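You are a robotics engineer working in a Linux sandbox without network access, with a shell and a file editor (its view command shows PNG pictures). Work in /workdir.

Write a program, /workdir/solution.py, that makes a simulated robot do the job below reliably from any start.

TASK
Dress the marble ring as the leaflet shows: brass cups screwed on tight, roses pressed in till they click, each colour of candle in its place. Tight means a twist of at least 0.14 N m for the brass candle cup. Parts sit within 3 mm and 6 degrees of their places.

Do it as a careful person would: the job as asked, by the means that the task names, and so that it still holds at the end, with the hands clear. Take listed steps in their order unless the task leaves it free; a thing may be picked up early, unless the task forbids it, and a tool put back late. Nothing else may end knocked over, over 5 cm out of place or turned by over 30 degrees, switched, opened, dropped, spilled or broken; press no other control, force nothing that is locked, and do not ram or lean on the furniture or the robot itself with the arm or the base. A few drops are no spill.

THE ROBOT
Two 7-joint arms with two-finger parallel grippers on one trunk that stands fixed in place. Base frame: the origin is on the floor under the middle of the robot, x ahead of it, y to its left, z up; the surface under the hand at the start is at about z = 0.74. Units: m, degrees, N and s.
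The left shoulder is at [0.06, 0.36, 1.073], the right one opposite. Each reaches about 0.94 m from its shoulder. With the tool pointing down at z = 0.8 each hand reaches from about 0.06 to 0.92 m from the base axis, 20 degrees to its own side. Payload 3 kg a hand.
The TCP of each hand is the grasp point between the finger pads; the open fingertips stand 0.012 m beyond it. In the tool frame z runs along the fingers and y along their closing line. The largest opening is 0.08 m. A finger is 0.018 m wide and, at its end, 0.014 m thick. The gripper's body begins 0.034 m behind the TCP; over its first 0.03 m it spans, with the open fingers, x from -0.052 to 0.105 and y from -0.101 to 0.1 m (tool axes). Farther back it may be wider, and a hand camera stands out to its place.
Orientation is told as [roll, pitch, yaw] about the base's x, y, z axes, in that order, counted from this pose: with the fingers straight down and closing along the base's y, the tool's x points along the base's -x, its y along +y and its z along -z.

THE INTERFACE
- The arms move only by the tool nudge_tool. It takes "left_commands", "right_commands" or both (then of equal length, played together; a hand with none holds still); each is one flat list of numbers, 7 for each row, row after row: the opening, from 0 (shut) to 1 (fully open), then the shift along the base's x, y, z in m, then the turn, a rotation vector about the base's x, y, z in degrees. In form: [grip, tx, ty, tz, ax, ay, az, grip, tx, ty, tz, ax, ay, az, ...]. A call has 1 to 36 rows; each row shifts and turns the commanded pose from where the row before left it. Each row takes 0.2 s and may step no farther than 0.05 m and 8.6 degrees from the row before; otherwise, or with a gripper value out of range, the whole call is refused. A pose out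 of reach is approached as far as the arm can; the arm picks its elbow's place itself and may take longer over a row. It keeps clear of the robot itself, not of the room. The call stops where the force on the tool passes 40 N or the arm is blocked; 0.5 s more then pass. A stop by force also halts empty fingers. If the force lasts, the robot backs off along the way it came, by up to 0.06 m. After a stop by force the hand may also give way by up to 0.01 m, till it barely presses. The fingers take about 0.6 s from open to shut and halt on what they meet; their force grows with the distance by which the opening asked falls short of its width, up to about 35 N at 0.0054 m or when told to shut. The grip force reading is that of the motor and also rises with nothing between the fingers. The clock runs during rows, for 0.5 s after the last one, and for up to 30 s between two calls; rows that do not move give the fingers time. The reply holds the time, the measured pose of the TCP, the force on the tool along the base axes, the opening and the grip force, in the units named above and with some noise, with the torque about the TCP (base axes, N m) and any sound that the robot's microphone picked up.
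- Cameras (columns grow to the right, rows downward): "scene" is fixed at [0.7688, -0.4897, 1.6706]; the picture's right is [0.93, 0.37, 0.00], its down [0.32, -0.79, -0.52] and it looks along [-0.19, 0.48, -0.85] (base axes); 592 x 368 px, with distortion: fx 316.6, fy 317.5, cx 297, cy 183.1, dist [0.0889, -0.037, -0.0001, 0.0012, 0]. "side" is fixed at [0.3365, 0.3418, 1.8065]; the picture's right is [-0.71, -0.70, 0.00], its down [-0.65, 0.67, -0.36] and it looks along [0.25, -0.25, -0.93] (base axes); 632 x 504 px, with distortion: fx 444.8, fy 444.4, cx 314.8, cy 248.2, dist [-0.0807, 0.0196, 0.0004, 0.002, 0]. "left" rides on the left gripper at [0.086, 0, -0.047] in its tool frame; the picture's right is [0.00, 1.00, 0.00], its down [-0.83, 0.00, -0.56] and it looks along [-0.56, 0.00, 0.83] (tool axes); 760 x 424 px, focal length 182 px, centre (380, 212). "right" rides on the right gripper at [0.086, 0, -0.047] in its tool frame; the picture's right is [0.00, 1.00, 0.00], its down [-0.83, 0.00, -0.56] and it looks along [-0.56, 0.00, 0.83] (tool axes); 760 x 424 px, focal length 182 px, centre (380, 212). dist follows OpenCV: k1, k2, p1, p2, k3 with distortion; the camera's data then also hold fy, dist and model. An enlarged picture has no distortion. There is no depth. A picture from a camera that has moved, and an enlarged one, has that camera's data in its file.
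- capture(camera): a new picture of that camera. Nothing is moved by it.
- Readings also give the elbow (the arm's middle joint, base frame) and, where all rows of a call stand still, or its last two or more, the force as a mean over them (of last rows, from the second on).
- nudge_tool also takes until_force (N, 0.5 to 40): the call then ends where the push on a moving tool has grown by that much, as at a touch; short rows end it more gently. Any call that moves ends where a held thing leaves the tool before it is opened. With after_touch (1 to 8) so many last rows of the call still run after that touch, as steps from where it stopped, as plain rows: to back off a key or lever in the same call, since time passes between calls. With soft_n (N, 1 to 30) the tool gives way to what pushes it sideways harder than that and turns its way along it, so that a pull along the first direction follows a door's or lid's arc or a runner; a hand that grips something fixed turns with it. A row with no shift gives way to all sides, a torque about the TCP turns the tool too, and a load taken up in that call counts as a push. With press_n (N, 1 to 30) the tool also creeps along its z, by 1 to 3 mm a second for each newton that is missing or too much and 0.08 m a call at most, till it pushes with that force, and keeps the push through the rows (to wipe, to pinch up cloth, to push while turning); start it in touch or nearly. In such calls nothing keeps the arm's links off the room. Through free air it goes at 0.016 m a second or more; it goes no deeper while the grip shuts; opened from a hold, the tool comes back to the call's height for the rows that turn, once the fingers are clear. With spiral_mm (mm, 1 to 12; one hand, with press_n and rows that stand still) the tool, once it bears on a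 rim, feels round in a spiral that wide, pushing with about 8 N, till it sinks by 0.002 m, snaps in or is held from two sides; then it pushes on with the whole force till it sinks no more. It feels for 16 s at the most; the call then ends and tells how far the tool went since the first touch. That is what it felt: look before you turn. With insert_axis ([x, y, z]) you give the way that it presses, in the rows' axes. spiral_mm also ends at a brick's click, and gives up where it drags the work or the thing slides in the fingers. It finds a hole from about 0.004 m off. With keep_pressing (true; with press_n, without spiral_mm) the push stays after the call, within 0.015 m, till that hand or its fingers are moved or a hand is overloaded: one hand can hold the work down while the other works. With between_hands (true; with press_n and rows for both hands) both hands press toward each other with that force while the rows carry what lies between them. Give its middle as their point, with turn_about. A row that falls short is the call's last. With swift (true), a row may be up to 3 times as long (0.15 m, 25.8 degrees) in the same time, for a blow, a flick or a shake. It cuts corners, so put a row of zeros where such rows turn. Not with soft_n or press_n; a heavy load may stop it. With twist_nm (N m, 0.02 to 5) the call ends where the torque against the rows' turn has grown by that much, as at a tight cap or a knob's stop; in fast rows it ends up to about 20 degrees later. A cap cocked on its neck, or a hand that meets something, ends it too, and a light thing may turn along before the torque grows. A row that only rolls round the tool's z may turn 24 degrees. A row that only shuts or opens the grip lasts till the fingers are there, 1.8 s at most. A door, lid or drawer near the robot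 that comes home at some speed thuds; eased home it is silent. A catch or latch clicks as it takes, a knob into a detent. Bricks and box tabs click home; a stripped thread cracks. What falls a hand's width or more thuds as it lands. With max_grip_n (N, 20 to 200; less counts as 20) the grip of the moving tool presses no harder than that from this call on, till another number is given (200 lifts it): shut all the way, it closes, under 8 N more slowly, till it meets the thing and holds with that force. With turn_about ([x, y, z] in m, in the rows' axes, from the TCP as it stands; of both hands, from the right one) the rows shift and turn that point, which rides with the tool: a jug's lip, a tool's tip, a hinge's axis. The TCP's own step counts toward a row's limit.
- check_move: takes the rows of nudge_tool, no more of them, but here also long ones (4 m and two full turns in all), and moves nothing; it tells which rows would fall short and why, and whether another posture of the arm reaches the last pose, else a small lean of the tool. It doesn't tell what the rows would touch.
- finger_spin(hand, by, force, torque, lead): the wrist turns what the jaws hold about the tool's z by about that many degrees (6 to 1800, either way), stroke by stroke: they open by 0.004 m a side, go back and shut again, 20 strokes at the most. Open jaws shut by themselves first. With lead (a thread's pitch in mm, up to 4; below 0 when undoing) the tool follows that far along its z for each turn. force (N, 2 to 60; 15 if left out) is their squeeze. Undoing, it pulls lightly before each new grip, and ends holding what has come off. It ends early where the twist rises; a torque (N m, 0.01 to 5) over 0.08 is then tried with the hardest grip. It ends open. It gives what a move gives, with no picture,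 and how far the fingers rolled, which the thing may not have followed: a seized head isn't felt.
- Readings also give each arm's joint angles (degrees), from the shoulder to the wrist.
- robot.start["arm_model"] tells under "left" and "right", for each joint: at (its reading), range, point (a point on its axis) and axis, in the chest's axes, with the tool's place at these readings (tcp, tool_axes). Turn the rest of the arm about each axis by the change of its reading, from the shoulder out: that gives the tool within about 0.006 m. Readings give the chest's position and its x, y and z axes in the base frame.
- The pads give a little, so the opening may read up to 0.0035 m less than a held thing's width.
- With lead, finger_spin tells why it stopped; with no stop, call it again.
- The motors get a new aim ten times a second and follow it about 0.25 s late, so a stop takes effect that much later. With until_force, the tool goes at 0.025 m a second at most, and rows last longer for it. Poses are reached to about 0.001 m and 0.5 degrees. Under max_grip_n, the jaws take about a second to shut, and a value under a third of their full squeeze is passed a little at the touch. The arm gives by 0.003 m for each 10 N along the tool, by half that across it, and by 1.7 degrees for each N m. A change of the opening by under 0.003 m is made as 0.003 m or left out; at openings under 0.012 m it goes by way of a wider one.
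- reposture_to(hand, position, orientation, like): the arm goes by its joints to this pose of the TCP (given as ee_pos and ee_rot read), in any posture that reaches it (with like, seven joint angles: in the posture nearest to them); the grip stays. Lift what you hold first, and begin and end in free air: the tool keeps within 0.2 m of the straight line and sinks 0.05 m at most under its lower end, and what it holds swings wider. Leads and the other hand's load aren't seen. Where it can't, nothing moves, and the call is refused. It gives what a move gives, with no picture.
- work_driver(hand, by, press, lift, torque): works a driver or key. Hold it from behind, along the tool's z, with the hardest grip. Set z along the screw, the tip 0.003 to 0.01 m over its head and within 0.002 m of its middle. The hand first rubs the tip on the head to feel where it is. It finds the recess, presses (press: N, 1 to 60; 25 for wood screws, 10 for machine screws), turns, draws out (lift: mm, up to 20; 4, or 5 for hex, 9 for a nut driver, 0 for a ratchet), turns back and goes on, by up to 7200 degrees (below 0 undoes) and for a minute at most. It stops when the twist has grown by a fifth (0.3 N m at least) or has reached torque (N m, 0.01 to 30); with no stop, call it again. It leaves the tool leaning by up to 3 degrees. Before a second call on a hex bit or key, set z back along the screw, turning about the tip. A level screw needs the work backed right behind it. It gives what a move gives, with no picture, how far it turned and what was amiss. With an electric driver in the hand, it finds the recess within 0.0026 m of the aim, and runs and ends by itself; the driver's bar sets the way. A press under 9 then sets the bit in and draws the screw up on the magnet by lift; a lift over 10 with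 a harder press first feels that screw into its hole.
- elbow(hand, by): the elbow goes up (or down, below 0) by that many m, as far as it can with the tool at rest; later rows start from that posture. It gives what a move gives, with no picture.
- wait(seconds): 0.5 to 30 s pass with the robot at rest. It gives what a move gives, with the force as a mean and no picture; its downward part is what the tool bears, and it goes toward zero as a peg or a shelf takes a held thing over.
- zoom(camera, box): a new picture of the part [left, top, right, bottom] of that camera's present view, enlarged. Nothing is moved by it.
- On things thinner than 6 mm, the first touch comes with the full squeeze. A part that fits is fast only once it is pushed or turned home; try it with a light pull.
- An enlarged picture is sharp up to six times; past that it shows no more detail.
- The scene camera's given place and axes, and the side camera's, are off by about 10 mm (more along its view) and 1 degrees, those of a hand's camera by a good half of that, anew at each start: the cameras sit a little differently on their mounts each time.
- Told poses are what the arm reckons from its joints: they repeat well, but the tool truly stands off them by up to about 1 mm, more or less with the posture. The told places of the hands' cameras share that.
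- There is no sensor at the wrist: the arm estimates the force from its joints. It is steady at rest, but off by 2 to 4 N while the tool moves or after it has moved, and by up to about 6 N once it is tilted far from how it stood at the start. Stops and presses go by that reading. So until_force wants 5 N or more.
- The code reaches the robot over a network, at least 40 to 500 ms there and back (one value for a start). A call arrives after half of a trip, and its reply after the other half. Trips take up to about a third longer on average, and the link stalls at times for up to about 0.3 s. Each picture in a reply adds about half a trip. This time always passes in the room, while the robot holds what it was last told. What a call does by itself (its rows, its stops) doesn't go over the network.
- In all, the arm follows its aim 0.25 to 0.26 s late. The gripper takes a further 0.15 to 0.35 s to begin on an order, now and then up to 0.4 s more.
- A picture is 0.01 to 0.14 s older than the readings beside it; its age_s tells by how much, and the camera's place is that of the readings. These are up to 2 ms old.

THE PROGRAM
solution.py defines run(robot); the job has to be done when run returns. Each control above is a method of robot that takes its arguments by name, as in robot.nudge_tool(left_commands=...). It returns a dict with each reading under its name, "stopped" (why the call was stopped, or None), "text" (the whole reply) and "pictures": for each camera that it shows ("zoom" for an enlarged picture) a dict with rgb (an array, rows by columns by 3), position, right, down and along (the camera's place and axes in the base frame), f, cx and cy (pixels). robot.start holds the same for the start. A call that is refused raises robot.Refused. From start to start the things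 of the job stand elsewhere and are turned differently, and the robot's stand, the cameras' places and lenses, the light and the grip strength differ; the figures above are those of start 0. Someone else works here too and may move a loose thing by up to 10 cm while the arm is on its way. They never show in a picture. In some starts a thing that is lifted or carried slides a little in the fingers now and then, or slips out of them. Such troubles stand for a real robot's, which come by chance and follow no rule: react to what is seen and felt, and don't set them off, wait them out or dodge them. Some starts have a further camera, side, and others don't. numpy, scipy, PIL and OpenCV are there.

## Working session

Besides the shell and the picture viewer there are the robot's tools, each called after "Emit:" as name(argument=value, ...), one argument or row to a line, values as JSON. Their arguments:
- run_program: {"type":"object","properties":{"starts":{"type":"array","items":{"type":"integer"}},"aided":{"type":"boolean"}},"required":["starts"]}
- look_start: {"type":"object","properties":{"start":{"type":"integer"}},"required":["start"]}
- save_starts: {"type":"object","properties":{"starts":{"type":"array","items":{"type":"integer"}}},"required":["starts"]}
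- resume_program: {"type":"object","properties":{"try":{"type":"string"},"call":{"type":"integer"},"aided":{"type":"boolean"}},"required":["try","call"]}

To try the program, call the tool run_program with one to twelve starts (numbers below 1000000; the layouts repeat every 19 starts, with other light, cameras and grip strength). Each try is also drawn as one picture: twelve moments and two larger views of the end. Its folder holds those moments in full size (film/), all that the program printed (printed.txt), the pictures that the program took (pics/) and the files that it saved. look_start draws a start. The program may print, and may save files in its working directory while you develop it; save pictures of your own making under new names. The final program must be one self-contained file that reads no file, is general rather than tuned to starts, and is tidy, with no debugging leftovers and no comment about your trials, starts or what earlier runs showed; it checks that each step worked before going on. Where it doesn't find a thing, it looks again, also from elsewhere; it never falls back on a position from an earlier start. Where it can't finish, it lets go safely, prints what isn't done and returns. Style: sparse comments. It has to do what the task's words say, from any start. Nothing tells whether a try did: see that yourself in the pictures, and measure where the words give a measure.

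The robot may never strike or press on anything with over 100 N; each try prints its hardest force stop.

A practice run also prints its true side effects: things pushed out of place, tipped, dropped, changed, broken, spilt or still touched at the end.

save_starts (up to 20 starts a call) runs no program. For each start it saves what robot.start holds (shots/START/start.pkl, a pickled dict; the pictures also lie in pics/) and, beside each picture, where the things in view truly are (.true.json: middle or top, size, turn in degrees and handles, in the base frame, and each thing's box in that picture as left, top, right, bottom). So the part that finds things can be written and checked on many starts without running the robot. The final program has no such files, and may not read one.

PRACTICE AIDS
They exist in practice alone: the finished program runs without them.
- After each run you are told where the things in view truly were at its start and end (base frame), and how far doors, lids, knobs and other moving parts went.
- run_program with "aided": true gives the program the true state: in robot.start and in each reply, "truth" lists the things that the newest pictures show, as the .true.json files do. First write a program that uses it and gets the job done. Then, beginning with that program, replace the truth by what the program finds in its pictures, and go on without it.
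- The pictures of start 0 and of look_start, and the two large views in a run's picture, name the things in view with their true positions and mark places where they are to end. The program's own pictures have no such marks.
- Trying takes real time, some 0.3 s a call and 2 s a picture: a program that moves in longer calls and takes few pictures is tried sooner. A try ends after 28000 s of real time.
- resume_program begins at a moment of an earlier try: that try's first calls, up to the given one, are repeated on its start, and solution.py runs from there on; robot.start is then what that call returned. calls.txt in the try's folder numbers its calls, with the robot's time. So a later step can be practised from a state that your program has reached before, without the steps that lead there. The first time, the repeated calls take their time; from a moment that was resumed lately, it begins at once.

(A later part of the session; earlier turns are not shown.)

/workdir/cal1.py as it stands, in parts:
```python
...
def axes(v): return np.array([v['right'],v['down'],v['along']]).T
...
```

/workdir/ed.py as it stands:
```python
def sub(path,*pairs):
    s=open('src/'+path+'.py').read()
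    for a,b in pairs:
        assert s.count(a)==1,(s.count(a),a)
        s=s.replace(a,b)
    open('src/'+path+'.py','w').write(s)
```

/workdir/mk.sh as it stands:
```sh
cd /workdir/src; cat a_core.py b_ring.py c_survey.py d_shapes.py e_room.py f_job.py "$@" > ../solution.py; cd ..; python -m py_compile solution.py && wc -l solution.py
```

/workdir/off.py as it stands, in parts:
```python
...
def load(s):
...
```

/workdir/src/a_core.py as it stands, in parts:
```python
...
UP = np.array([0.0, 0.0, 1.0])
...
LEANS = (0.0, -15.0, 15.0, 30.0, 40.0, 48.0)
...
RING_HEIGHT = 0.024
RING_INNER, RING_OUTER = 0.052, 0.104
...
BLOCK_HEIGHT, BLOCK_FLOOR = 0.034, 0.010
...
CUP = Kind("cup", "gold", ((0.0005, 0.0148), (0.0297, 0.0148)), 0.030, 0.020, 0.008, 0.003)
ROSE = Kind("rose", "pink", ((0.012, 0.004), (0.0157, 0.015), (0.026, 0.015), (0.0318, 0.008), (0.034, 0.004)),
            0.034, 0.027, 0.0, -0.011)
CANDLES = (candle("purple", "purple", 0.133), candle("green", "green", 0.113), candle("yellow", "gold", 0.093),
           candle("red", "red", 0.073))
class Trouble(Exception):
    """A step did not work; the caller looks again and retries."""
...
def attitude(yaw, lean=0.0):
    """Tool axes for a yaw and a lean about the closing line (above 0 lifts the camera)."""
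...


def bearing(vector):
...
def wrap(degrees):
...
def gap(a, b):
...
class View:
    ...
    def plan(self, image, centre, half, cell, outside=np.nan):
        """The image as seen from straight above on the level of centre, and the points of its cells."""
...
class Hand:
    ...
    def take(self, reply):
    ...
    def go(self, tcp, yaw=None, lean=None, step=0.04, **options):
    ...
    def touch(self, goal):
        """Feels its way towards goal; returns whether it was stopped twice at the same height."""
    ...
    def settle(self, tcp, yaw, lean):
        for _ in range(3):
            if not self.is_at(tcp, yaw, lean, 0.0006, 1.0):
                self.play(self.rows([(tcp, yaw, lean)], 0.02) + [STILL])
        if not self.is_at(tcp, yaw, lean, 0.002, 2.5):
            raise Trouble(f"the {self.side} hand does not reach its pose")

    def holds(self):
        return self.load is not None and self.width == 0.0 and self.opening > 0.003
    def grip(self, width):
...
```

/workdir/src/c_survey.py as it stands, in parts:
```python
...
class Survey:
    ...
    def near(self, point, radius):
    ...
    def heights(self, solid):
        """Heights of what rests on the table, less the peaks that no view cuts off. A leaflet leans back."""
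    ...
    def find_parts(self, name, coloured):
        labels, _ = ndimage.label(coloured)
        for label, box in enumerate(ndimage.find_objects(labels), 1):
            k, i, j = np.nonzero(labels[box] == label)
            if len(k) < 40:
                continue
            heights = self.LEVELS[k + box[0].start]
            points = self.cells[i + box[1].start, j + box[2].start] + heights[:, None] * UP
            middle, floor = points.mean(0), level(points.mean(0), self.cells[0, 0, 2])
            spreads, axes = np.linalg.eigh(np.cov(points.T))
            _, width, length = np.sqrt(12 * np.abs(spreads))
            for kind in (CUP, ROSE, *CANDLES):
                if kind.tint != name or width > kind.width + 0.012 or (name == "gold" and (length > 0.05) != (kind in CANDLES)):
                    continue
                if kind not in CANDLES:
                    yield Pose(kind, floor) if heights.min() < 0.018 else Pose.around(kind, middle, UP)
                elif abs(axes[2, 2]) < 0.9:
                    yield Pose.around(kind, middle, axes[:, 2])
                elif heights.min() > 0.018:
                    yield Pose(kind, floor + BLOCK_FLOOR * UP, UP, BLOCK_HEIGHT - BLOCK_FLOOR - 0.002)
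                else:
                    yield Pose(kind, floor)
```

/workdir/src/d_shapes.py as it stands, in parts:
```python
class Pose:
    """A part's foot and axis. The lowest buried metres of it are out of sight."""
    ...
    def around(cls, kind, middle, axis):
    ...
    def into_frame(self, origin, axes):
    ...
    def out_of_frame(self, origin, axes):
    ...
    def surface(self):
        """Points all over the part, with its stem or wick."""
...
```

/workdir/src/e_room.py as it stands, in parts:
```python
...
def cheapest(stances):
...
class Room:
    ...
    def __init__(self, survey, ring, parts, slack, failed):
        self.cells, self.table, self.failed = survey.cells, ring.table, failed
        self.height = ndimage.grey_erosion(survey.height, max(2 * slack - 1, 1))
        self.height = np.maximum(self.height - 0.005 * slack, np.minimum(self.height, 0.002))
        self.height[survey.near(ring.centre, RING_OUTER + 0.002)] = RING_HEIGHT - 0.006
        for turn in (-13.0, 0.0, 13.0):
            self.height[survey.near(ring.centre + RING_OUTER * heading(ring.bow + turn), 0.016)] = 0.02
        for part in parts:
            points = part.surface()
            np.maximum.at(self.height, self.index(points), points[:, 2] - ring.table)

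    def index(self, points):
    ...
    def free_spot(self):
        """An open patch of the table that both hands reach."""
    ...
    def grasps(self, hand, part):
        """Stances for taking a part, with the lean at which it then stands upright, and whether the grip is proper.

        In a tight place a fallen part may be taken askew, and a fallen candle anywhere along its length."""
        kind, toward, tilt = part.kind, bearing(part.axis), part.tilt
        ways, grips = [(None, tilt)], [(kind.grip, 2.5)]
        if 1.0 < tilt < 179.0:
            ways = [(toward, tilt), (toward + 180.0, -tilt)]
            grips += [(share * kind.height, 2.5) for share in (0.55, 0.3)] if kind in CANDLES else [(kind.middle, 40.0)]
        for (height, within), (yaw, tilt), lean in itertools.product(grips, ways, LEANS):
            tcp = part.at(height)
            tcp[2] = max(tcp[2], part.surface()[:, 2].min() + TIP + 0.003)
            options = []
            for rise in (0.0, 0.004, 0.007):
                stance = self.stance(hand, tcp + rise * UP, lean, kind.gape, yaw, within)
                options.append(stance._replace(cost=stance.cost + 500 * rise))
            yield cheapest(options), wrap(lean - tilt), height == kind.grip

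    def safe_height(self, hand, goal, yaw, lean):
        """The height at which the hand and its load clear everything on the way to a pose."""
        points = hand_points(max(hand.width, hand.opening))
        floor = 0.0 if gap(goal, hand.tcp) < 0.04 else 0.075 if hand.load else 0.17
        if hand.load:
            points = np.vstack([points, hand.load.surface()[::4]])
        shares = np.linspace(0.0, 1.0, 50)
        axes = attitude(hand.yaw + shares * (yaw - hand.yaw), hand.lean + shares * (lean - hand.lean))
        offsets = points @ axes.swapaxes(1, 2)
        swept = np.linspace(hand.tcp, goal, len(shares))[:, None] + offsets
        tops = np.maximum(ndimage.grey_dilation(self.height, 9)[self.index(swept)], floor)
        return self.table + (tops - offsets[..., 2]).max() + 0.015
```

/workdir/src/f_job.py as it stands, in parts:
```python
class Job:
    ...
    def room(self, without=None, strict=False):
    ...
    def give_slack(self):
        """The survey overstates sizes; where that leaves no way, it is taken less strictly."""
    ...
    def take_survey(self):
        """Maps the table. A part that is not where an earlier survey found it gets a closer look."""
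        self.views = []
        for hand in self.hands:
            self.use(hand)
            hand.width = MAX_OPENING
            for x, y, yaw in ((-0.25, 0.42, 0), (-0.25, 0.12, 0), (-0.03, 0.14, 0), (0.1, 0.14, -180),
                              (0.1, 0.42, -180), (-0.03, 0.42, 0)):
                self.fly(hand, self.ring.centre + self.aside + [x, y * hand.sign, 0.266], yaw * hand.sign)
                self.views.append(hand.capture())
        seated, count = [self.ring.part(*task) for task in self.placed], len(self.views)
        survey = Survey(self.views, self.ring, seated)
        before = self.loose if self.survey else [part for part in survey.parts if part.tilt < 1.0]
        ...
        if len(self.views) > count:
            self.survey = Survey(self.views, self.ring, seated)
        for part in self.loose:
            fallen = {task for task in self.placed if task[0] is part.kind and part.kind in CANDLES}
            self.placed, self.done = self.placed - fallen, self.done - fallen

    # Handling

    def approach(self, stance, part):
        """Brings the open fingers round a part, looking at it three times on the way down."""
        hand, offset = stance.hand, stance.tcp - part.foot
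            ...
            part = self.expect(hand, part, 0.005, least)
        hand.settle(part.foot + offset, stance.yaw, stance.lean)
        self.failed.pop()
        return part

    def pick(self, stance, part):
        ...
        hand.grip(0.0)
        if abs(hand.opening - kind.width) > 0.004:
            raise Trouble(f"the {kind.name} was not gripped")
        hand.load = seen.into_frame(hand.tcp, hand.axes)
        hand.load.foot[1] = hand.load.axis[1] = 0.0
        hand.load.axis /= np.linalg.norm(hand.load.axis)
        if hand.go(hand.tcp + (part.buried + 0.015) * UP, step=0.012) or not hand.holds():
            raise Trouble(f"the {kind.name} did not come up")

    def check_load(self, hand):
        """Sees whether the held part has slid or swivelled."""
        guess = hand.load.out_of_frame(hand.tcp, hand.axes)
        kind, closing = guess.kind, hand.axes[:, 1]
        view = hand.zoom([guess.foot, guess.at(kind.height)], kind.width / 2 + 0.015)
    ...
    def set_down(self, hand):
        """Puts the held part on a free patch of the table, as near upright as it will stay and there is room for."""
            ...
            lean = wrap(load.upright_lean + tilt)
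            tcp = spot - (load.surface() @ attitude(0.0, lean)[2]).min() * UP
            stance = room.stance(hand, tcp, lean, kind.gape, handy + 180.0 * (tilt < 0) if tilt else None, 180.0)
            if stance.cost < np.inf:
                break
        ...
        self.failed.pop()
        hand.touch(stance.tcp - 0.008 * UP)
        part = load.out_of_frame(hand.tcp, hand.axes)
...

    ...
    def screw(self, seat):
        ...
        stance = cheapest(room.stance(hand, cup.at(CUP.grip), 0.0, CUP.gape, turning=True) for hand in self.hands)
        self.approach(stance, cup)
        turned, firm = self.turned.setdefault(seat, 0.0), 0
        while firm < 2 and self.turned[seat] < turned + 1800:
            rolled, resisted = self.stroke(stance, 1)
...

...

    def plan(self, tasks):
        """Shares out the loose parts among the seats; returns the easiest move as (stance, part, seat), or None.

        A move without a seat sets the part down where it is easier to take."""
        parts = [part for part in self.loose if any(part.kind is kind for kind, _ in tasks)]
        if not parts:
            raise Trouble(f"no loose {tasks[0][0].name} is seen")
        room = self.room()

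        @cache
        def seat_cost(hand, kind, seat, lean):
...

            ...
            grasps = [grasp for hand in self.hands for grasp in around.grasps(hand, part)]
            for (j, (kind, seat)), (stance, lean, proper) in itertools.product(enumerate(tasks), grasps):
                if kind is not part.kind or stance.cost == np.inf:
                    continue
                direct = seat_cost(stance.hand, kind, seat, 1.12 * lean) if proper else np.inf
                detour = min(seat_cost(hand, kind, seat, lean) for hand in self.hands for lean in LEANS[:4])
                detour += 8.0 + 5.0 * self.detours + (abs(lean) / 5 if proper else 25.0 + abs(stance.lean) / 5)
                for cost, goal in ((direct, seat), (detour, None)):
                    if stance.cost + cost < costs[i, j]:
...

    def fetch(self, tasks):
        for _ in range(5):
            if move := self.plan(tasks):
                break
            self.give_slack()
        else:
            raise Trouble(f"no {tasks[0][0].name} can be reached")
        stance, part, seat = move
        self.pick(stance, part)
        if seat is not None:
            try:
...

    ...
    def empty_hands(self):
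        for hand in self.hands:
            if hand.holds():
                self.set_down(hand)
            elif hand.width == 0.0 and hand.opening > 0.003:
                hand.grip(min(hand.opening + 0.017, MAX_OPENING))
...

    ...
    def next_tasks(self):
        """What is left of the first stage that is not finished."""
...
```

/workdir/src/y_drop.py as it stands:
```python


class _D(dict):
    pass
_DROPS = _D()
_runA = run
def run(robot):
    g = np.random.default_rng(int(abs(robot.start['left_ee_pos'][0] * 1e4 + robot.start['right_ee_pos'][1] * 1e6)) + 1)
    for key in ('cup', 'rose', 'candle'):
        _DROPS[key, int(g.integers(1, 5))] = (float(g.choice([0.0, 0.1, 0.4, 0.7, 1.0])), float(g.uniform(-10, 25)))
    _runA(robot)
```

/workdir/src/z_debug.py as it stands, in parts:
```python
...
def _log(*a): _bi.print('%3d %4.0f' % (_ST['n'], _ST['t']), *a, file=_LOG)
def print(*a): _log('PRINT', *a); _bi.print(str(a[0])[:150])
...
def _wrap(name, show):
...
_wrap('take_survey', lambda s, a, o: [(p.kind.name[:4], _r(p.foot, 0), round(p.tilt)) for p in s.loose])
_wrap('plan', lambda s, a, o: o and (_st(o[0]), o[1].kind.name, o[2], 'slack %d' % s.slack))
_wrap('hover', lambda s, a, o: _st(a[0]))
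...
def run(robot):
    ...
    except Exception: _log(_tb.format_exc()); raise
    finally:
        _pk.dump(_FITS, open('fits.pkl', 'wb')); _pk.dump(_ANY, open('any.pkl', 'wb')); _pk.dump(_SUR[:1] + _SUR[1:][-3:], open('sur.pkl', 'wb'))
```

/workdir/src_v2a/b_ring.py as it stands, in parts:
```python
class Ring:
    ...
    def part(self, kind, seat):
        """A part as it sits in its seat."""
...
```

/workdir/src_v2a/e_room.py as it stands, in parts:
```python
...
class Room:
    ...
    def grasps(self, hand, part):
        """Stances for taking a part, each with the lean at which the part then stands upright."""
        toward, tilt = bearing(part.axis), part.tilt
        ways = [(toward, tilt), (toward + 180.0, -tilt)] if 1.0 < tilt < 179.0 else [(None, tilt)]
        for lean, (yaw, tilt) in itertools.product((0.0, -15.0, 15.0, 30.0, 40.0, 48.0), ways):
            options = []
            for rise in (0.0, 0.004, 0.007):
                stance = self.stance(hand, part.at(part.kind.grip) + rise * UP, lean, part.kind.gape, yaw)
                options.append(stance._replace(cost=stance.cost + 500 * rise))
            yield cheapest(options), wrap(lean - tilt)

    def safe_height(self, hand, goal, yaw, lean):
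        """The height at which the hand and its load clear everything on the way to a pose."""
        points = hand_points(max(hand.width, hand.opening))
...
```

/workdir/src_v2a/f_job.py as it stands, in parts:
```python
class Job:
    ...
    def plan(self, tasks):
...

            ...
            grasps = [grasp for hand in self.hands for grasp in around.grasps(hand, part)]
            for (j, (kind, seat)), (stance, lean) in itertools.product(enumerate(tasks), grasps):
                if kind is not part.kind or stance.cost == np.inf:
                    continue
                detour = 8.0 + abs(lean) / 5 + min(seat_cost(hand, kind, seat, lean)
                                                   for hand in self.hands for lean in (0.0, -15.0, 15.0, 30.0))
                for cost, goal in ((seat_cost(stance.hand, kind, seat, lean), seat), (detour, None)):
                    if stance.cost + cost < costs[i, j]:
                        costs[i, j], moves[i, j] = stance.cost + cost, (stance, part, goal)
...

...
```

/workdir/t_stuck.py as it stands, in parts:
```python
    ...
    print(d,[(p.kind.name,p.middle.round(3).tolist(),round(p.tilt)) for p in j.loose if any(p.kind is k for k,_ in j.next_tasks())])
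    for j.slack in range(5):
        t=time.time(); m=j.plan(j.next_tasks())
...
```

```bash
cd /workdir; cat > /tmp/e.py <<'E'
exec(open('ed.py').read())
sub('c_survey',
("""            _, width, length = np.sqrt(12 * np.abs(spreads))
            for kind in (CUP, ROSE, *CANDLES):
                if kind.tint != name or width > kind.width + 0.012 or (name == "gold" and (length > 0.05) != (kind in CANDLES)):
                    continue
                if kind not in CANDLES:
                    yield Pose(kind, floor) if heights.min() < 0.018 else Pose.around(kind, middle, UP)
                elif abs(axes[2, 2]) < 0.9:
                    yield Pose.around(kind, middle, axes[:, 2])
                elif heights.min() > 0.018:
                    yield Pose(kind, floor + BLOCK_FLOOR * UP, UP, BLOCK_HEIGHT - BLOCK_FLOOR - 0.002)
                else:
                    yield Pose(kind, floor)
""","""            thickness, width, length = np.sqrt(12 * np.abs(spreads))
            kind = next(kind for kind in ((CUP,) if length < 0.05 else ()) + (ROSE, *CANDLES) if kind.tint == name)
            if width > (0.055 if kind in CANDLES and thickness < 0.023 else kind.width + 0.012):
                continue
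            if kind is ROSE and length > 0.05:
                yield from (Pose.around(kind, middle + shift * axes[:, 2], UP) for shift in (-0.015, 0.015))
            elif kind not in CANDLES:
                yield Pose(kind, floor) if heights.min() < 0.018 else Pose.around(kind, middle, UP)
            elif abs(axes[2, 2]) < 0.9:
                yield Pose.around(kind, middle, axes[:, 2])
            elif heights.min() > 0.018:
                yield Pose(kind, floor + BLOCK_FLOOR * UP, UP, BLOCK_HEIGHT - BLOCK_FLOOR - 0.002)
            else:
                yield Pose(kind, floor)
"""))
sub('e_room',
('''        """Stances for taking a part, with the lean at which it then stands upright, and whether the grip is proper.

        In a tight place a fallen part may be taken askew, and a fallen candle anywhere along its length."""
        kind, toward, tilt = part.kind, bearing(part.axis), part.tilt
        ways, grips = [(None, tilt)], [(kind.grip, 2.5)]
        if 1.0 < tilt < 179.0:
            ways = [(toward, tilt), (toward + 180.0, -tilt)]
            grips += [(share * kind.height, 2.5) for share in (0.55, 0.3)] if kind in CANDLES else [(kind.middle, 40.0)]
        for (height, within), (yaw, tilt), lean in itertools.product(grips, ways, LEANS):
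''','''        """Stances for taking a part, each with the lean at which the part then stands upright.

        That lean is None for the makeshift grips that get a fallen part out of a tight place."""
        kind, toward, tilt = part.kind, bearing(part.axis), part.tilt
        ways = [(kind.grip, None, None, tilt)]
        if 1.0 < tilt < 179.0:
            ways = [(kind.grip, toward, 2.5, tilt), (kind.grip, toward + 180.0, 2.5, -tilt)]
            shares, step, within = ((0.55, 0.3), 180, 2.5) if kind in CANDLES else ((0.5,), 90, 45.0)
            ways += [(share * kind.height, toward + turn, within, None)
                     for share in shares for turn in range(0, 360, step)]
        for (height, yaw, within, tilt), lean in itertools.product(ways, LEANS):
'''),
("yield cheapest(options), wrap(lean - tilt), height == kind.grip","yield cheapest(options), None if tilt is None else wrap(lean - tilt)"),
("0.075 if hand.load","0.05 if hand.load"))
sub('f_job',
("""        hand.settle(part.foot + offset, stance.yaw, stance.lean)
        self.failed.pop()
        return part
""","""        hand.settle(part.foot + offset, stance.yaw, stance.lean)
        return part
"""),
("""        if abs(hand.opening - kind.width) > 0.004:
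            raise Trouble(f"the {kind.name} was not gripped")
        hand.load = seen.into_frame(hand.tcp, hand.axes)
        hand.load.foot[1] = hand.load.axis[1] = 0.0
        hand.load.axis /= np.linalg.norm(hand.load.axis)
""","""        load = seen.into_frame(hand.tcp, hand.axes)
        askew = abs(load.axis[1]) > 0.2
        if abs(hand.opening - kind.width) > (0.013 if askew else 0.004):
            raise Trouble(f"the {kind.name} was not gripped")
        self.failed.pop()
        if not askew:
            load.foot[1] = load.axis[1] = 0.0
            load.axis /= np.linalg.norm(load.axis)
        hand.load = load
"""),
("""            tcp = spot - (load.surface() @ attitude(0.0, lean)[2]).min() * UP
            stance = room.stance(hand, tcp, lean, kind.gape, handy + 180.0 * (tilt < 0) if tilt else None, 180.0)
""","""            posed = load.out_of_frame(np.zeros(3), attitude(0.0, lean))
            yaw = handy - bearing(posed.axis) if posed.tilt > 3.0 else None
            stance = room.stance(hand, spot - posed.surface()[:, 2].min() * UP, lean, kind.gape, yaw, 180.0)
"""),
("hand.touch(stance.tcp - 0.008 * UP)","hand.touch(stance.tcp - 0.012 * UP)"),
("""        self.approach(stance, cup)
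""","""        self.approach(stance, cup)
        self.failed.pop()
"""),
("""            for (j, (kind, seat)), (stance, lean, proper) in itertools.product(enumerate(tasks), grasps):
                if kind is not part.kind or stance.cost == np.inf:
                    continue
                direct = seat_cost(stance.hand, kind, seat, 1.12 * lean) if proper else np.inf
                detour = min(seat_cost(hand, kind, seat, lean) for hand in self.hands for lean in LEANS[:4])
                detour += 8.0 + 5.0 * self.detours + (abs(lean) / 5 if proper else 25.0 + abs(stance.lean) / 5)
""","""            for (j, (kind, seat)), (stance, lean) in itertools.product(enumerate(tasks), grasps):
                if kind is not part.kind or stance.cost == np.inf:
                    continue
                direct = np.inf if lean is None else seat_cost(stance.hand, kind, seat, 1.12 * lean)
                detour = min(seat_cost(hand, kind, seat, each) for hand in self.hands for each in LEANS[:4])
                detour += 8.0 + 5.0 * self.detours + (25.0 + abs(stance.lean) / 5 if lean is None else abs(lean) / 5)
"""),
("""            if hand.holds():
                self.set_down(hand)
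""","""            if hand.load and hand.load.kind in CANDLES and not hand.holds():
                kind, axis = hand.load.kind, hand.load.axis
                hand.load = Pose(kind, -(kind.height + 0.005) * axis, axis)     # it may still hang by its wick
                self.set_down(hand)
            elif hand.holds():
                self.set_down(hand)
"""))
E
python /tmp/e.py; sh mk.sh y_drop.py z_debug.py; python t_stuck.py 022_start0 022_start1 022_start5 022_start7 022_start3 022_start6
```

```text
1539 solution.py
022_start0 [('cup', [0.644, -0.189, 0.754], 0)]
  slack 0 None 0.1s
  slack 1 None 0.1s
  slack 2 None 0.1s
  slack 3 None 0.1s
  slack 4 None 0.1s
  spot [0.428  0.072  0.7398]
022_start1 [('cup', [0.615, 0.037, 0.755], 85)]
  slack 0 None 0.3s
  slack 1 None 0.3s
  slack 2 None 0.3s
  slack 3 None 0.3s
  slack 4 None 0.3s
  spot [ 0.412  -0.1     0.7401]
022_start5 [('cup', [0.767, 0.183, 0.754], 92)]
  slack 0 None 0.3s
  slack 1 None 0.3s
  slack 2 None 0.3s
  slack 3 ('cup', 'left', np.float64(9.8), array([0.767, 0.183, 0.761]), -4, -15.0, None) 0.4s
  spot [ 0.49200001 -0.12800001  0.7402    ]
022_start7 [('cup', [0.552, -0.34, 0.754], 93)]
  slack 0 None 0.3s
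  slack 1 None 0.3s
  slack 2 ('cup', 'right', np.float64(9.1), array([ 0.552, -0.34 ,  0.754]), 17, 0.0, None) 0.4s
  spot [0.484  0.148  0.7398]
022_start3 [('yellow candle', [0.601, -0.17, 0.792], 0), ('red candle', [0.708, -0.231, 0.772], 0), ('green candle', [0.386, -0.542, 0.758], 91)]
  slack 0 ('yellow candle', 'right', np.float64(0.0), array([ 0.601, -0.17 ,  0.817]), -1, 0.0, 5) 0.6s
  spot [0.47600001 0.2        0.7398    ]
022_start6 [('green candle', [0.578, -0.063, 0.77], 94)]
  slack 0 None 0.3s
  slack 1 None 0.3s
  slack 2 None 0.3s
  slack 3 None 0.3s
  slack 4 None 0.3s
  spot [0.48800001 0.152      0.7402    ]
```

```bash
cd /workdir; grep "NOTE any\|TRUTH.*cup" runs/022_start0/o.txt | tail -3 | cut -c1-200; python t_map.py 022_start0 -1 8;  python - <<'E'
import pickle,cv2,numpy as np
a=pickle.load(open('/workdir/runs/022_start0/any.pkl','rb'))[-1]
h=cv2.imread('/workdir/v/h.png')
ims=[cv2.resize(np.ascontiguousarray(v[0]['rgb'][::-1,::-1,::-1]),(440,300)) for v in a['views']]
cv2.imwrite('/workdir/v/h.png',np.vstack([h[:,:1320],np.hstack(ims)]))
E
```

```text
287  762 NOTE any cup q 0.93 guess [603.0, -319.0, 755.0] tilt 0 fit tilt 0 to 0 ('err', [0.2, 0.1, -0.9], 0)
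303  785 TRUTH brass candle cup [0.644, -0.188, 0.755] 0 -127.0
342  854 NOTE any cup q 0.94 guess [644.0, -187.0, 755.0] tilt 0 fit tilt 0 to 0 ('err', [-0.3, -0.8, -0.9], 0)
```

View /workdir/v/h.png

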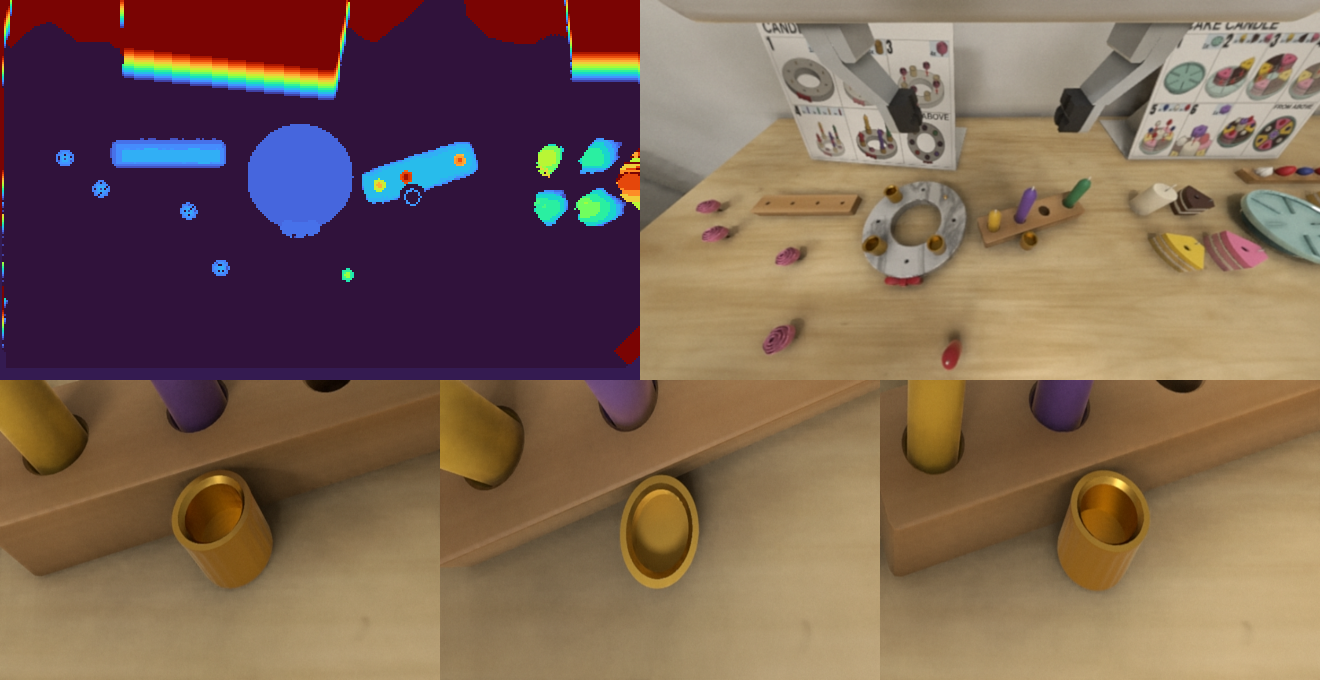

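```bash
cd /workdir; cat > /tmp/e.py <<'E'
exec(open('ed.py').read())
sub('c_survey',
("""            if width > (0.055 if kind in CANDLES and thickness < 0.023 else kind.width + 0.012):
                continue
""","""            widest = 0.055 if kind in CANDLES and thickness < 0.023 else kind.width + 0.012
            if width > widest or length > kind.height + 0.035:
                continue
"""))
sub('e_room',
("""= RING_HEIGHT - 0.006
""","""= RING_HEIGHT - 0.006
        self.height[survey.near(ring.centre, RING_INNER + 0.001 * slack)] = 0.0
"""))
sub('f_job',
('''    def plan(self, tasks):
        """Shares out the loose parts among the seats; returns the easiest move as (stance, part, seat), or None.

        A move without a seat sets the part down where it is easier to take."""
        parts = [part for part in self.loose if any(part.kind is kind for kind, _ in tasks)]
        if not parts:
            raise Trouble(f"no loose {tasks[0][0].name} is seen")
        room = self.room()
''','''    def plan(self, tasks, parts):
        """Shares out the parts among the seats; returns the easiest move as (stance, part, seat), or None.

        A move without a seat sets the part down where it is easier to take."""
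        room = self.room()
'''),
('''    def fetch(self, tasks):
        for _ in range(5):
            if move := self.plan(tasks):
                break
            self.give_slack()
        else:
            raise Trouble(f"no {tasks[0][0].name} can be reached")
        stance, part, seat = move
        self.pick(stance, part)
''','''    def make_way(self, hemmed):
        """A move that sets down elsewhere the nearest neighbour of a part that is hemmed in."""
        others = self.loose + [self.ring.part(*task) for task in self.placed if task[0] in CANDLES]
        for part in sorted(others, key=lambda part: gap(part.middle, hemmed.middle)):
            room = self.room(part)
            stance = cheapest(stance for hand in self.hands for stance, _ in room.grasps(hand, part))
            if stance.cost < np.inf and 0.0 < gap(part.middle, hemmed.middle) < 0.13:
                return stance, part, None
        raise Trouble(f"the {hemmed.kind.name} cannot be reached")

    def next_move(self, tasks):
        parts = [part for part in self.loose if any(part.kind is kind for kind, _ in tasks)]
        if not parts:
            raise Trouble(f"no loose {tasks[0][0].name} is seen")
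        for _ in range(5):
            if move := self.plan(tasks, parts):
                return move
            self.give_slack()
        self.slack = 0
        return self.make_way(parts[0])

    def fetch(self, tasks):
        stance, part, seat = self.next_move(tasks)
        self.unseat(part.kind)
        self.pick(stance, part)
'''),
("""        finally:
            self.loose.remove(part)
""","""        finally:
            self.loose = [other for other in self.loose if other is not part]
"""),
("""        for part in self.loose:
            fallen = {task for task in self.placed if task[0] is part.kind and part.kind in CANDLES}
            self.placed, self.done = self.placed - fallen, self.done - fallen
""","""        for part in self.loose:
            self.unseat(part.kind)

    def unseat(self, kind):
        \"\"\"Notes that a candle is not in its cup.\"\"\"
        gone = {task for task in self.placed if task[0] is kind and kind in CANDLES}
        self.placed, self.done = self.placed - gone, self.done - gone
"""))
s=open('src/z_debug.py').read().replace("_wrap('plan',","_wrap('next_move',"); open('src/z_debug.py','w').write(s)
s=open('t_stuck.py').read()
s=s[:s.index('    for j.slack')]+'''    for _ in range(3):
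        try: m=j.next_move(j.next_tasks())
        except Trouble as e: print('  ',e); break
        print('  slack',j.slack,(m[1].kind.name,m[0].hand.side,round(m[0].cost,1),m[0].tcp.round(3),round(m[0].yaw),m[0].lean,m[2]))
        if any(m[1].kind is k for k,_ in j.next_tasks()): break
        j.unseat(m[1].kind); j.loose=[p for p in j.loose if p is not m[1]]; j.loose.append(Pose(m[1].kind,j.room().free_spot()))
'''
open('t_stuck.py','w').write(s)
E
python /tmp/e.py; sh mk.sh y_drop.py z_debug.py; python t_stuck.py 022_start0 022_start1 022_start5 022_start7 022_start3 022_start6
```

```text
1558 solution.py
022_start0 [('cup', [0.644, -0.189, 0.754], 0)]
  slack 0 ('purple candle', 'right', np.float64(0.1), array([ 0.684, -0.174,  0.857]), -33, 0.0, None)
  slack 3 ('cup', 'right', np.float64(6.0), array([ 0.644, -0.189,  0.759]), 16, 0.0, 3)
022_start1 [('cup', [0.615, 0.037, 0.755], 85)]
   the cup cannot be reached
022_start5 [('cup', [0.767, 0.183, 0.754], 92)]
  slack 3 ('cup', 'left', np.float64(9.8), array([0.767, 0.183, 0.761]), -4, -15.0, None)
022_start7 [('cup', [0.552, -0.34, 0.754], 93)]
  slack 2 ('cup', 'right', np.float64(9.1), array([ 0.552, -0.34 ,  0.754]), 17, 0.0, None)
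022_start3 [('yellow candle', [0.601, -0.17, 0.792], 0), ('red candle', [0.708, -0.231, 0.772], 0), ('green candle', [0.386, -0.542, 0.758], 91)]
  slack 0 ('yellow candle', 'right', np.float64(0.0), array([ 0.601, -0.17 ,  0.817]), -1, 0.0, 5)
022_start6 [('green candle', [0.578, -0.063, 0.77], 94)]
  slack 0 ('purple candle', 'right', np.float64(0.0), array([ 0.53 , -0.117,  0.883]), 2, 0.0, None)
  slack 0 ('green candle', 'right', np.float64(10.6), array([ 0.567, -0.077,  0.776]), 49, -15.0, None)
```

```bash
cd /workdir; cat > /tmp/e.py <<'E'
exec(open('ed.py').read())
sub('f_job',
("""        self.unseat(part.kind)
        self.pick(stance, part)
""","""        self.pick(stance, part)
        self.unseat(part.kind)
"""))
E
python /tmp/e.py; cat > src/y_drop.py <<'E'


class _D(dict):
    pass
_DROPS = _D()
_runA = run
def run(robot):
    g = np.random.default_rng(int(abs(robot.start['left_ee_pos'][0] * 1e4 + robot.start['right_ee_pos'][1] * 1e6)) + 2)
    for key in ('cup', 'rose', 'candle'):
        _DROPS[key, int(g.integers(1, 5))] = (float(g.choice([0.0, 0.0, 0.1, 0.3, 0.6, 1.0])), float(g.uniform(-10, 25)))
    _DROPS['wick'] = int(g.integers(1, 8))
    _runA(robot)
_pickA = Job.pick
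def _pick(self, stance, part):
    if part.kind in CANDLES and part.tilt < 1:
        _DROPS['wick'] -= 1
        if _DROPS['wick'] == 0:
            hand = stance.hand; seen = self.approach(stance, part); self.loose = [o for o in self.loose if o is not part]; self.failed.pop()
            hand.load = seen.into_frame(hand.tcp, hand.axes)
            hand.go(hand.tcp + 0.031 * UP); hand.grip(0.0); hand.go(hand.tcp + 0.01 * UP)
            _log('NOTE forced wick', hand.opening); raise Trouble('forced wick')
    return _pickA(self, stance, part)
Job.pick = _pick
E
sh mk.sh y_drop.py z_debug.py
```

```text
1570 solution.py
```

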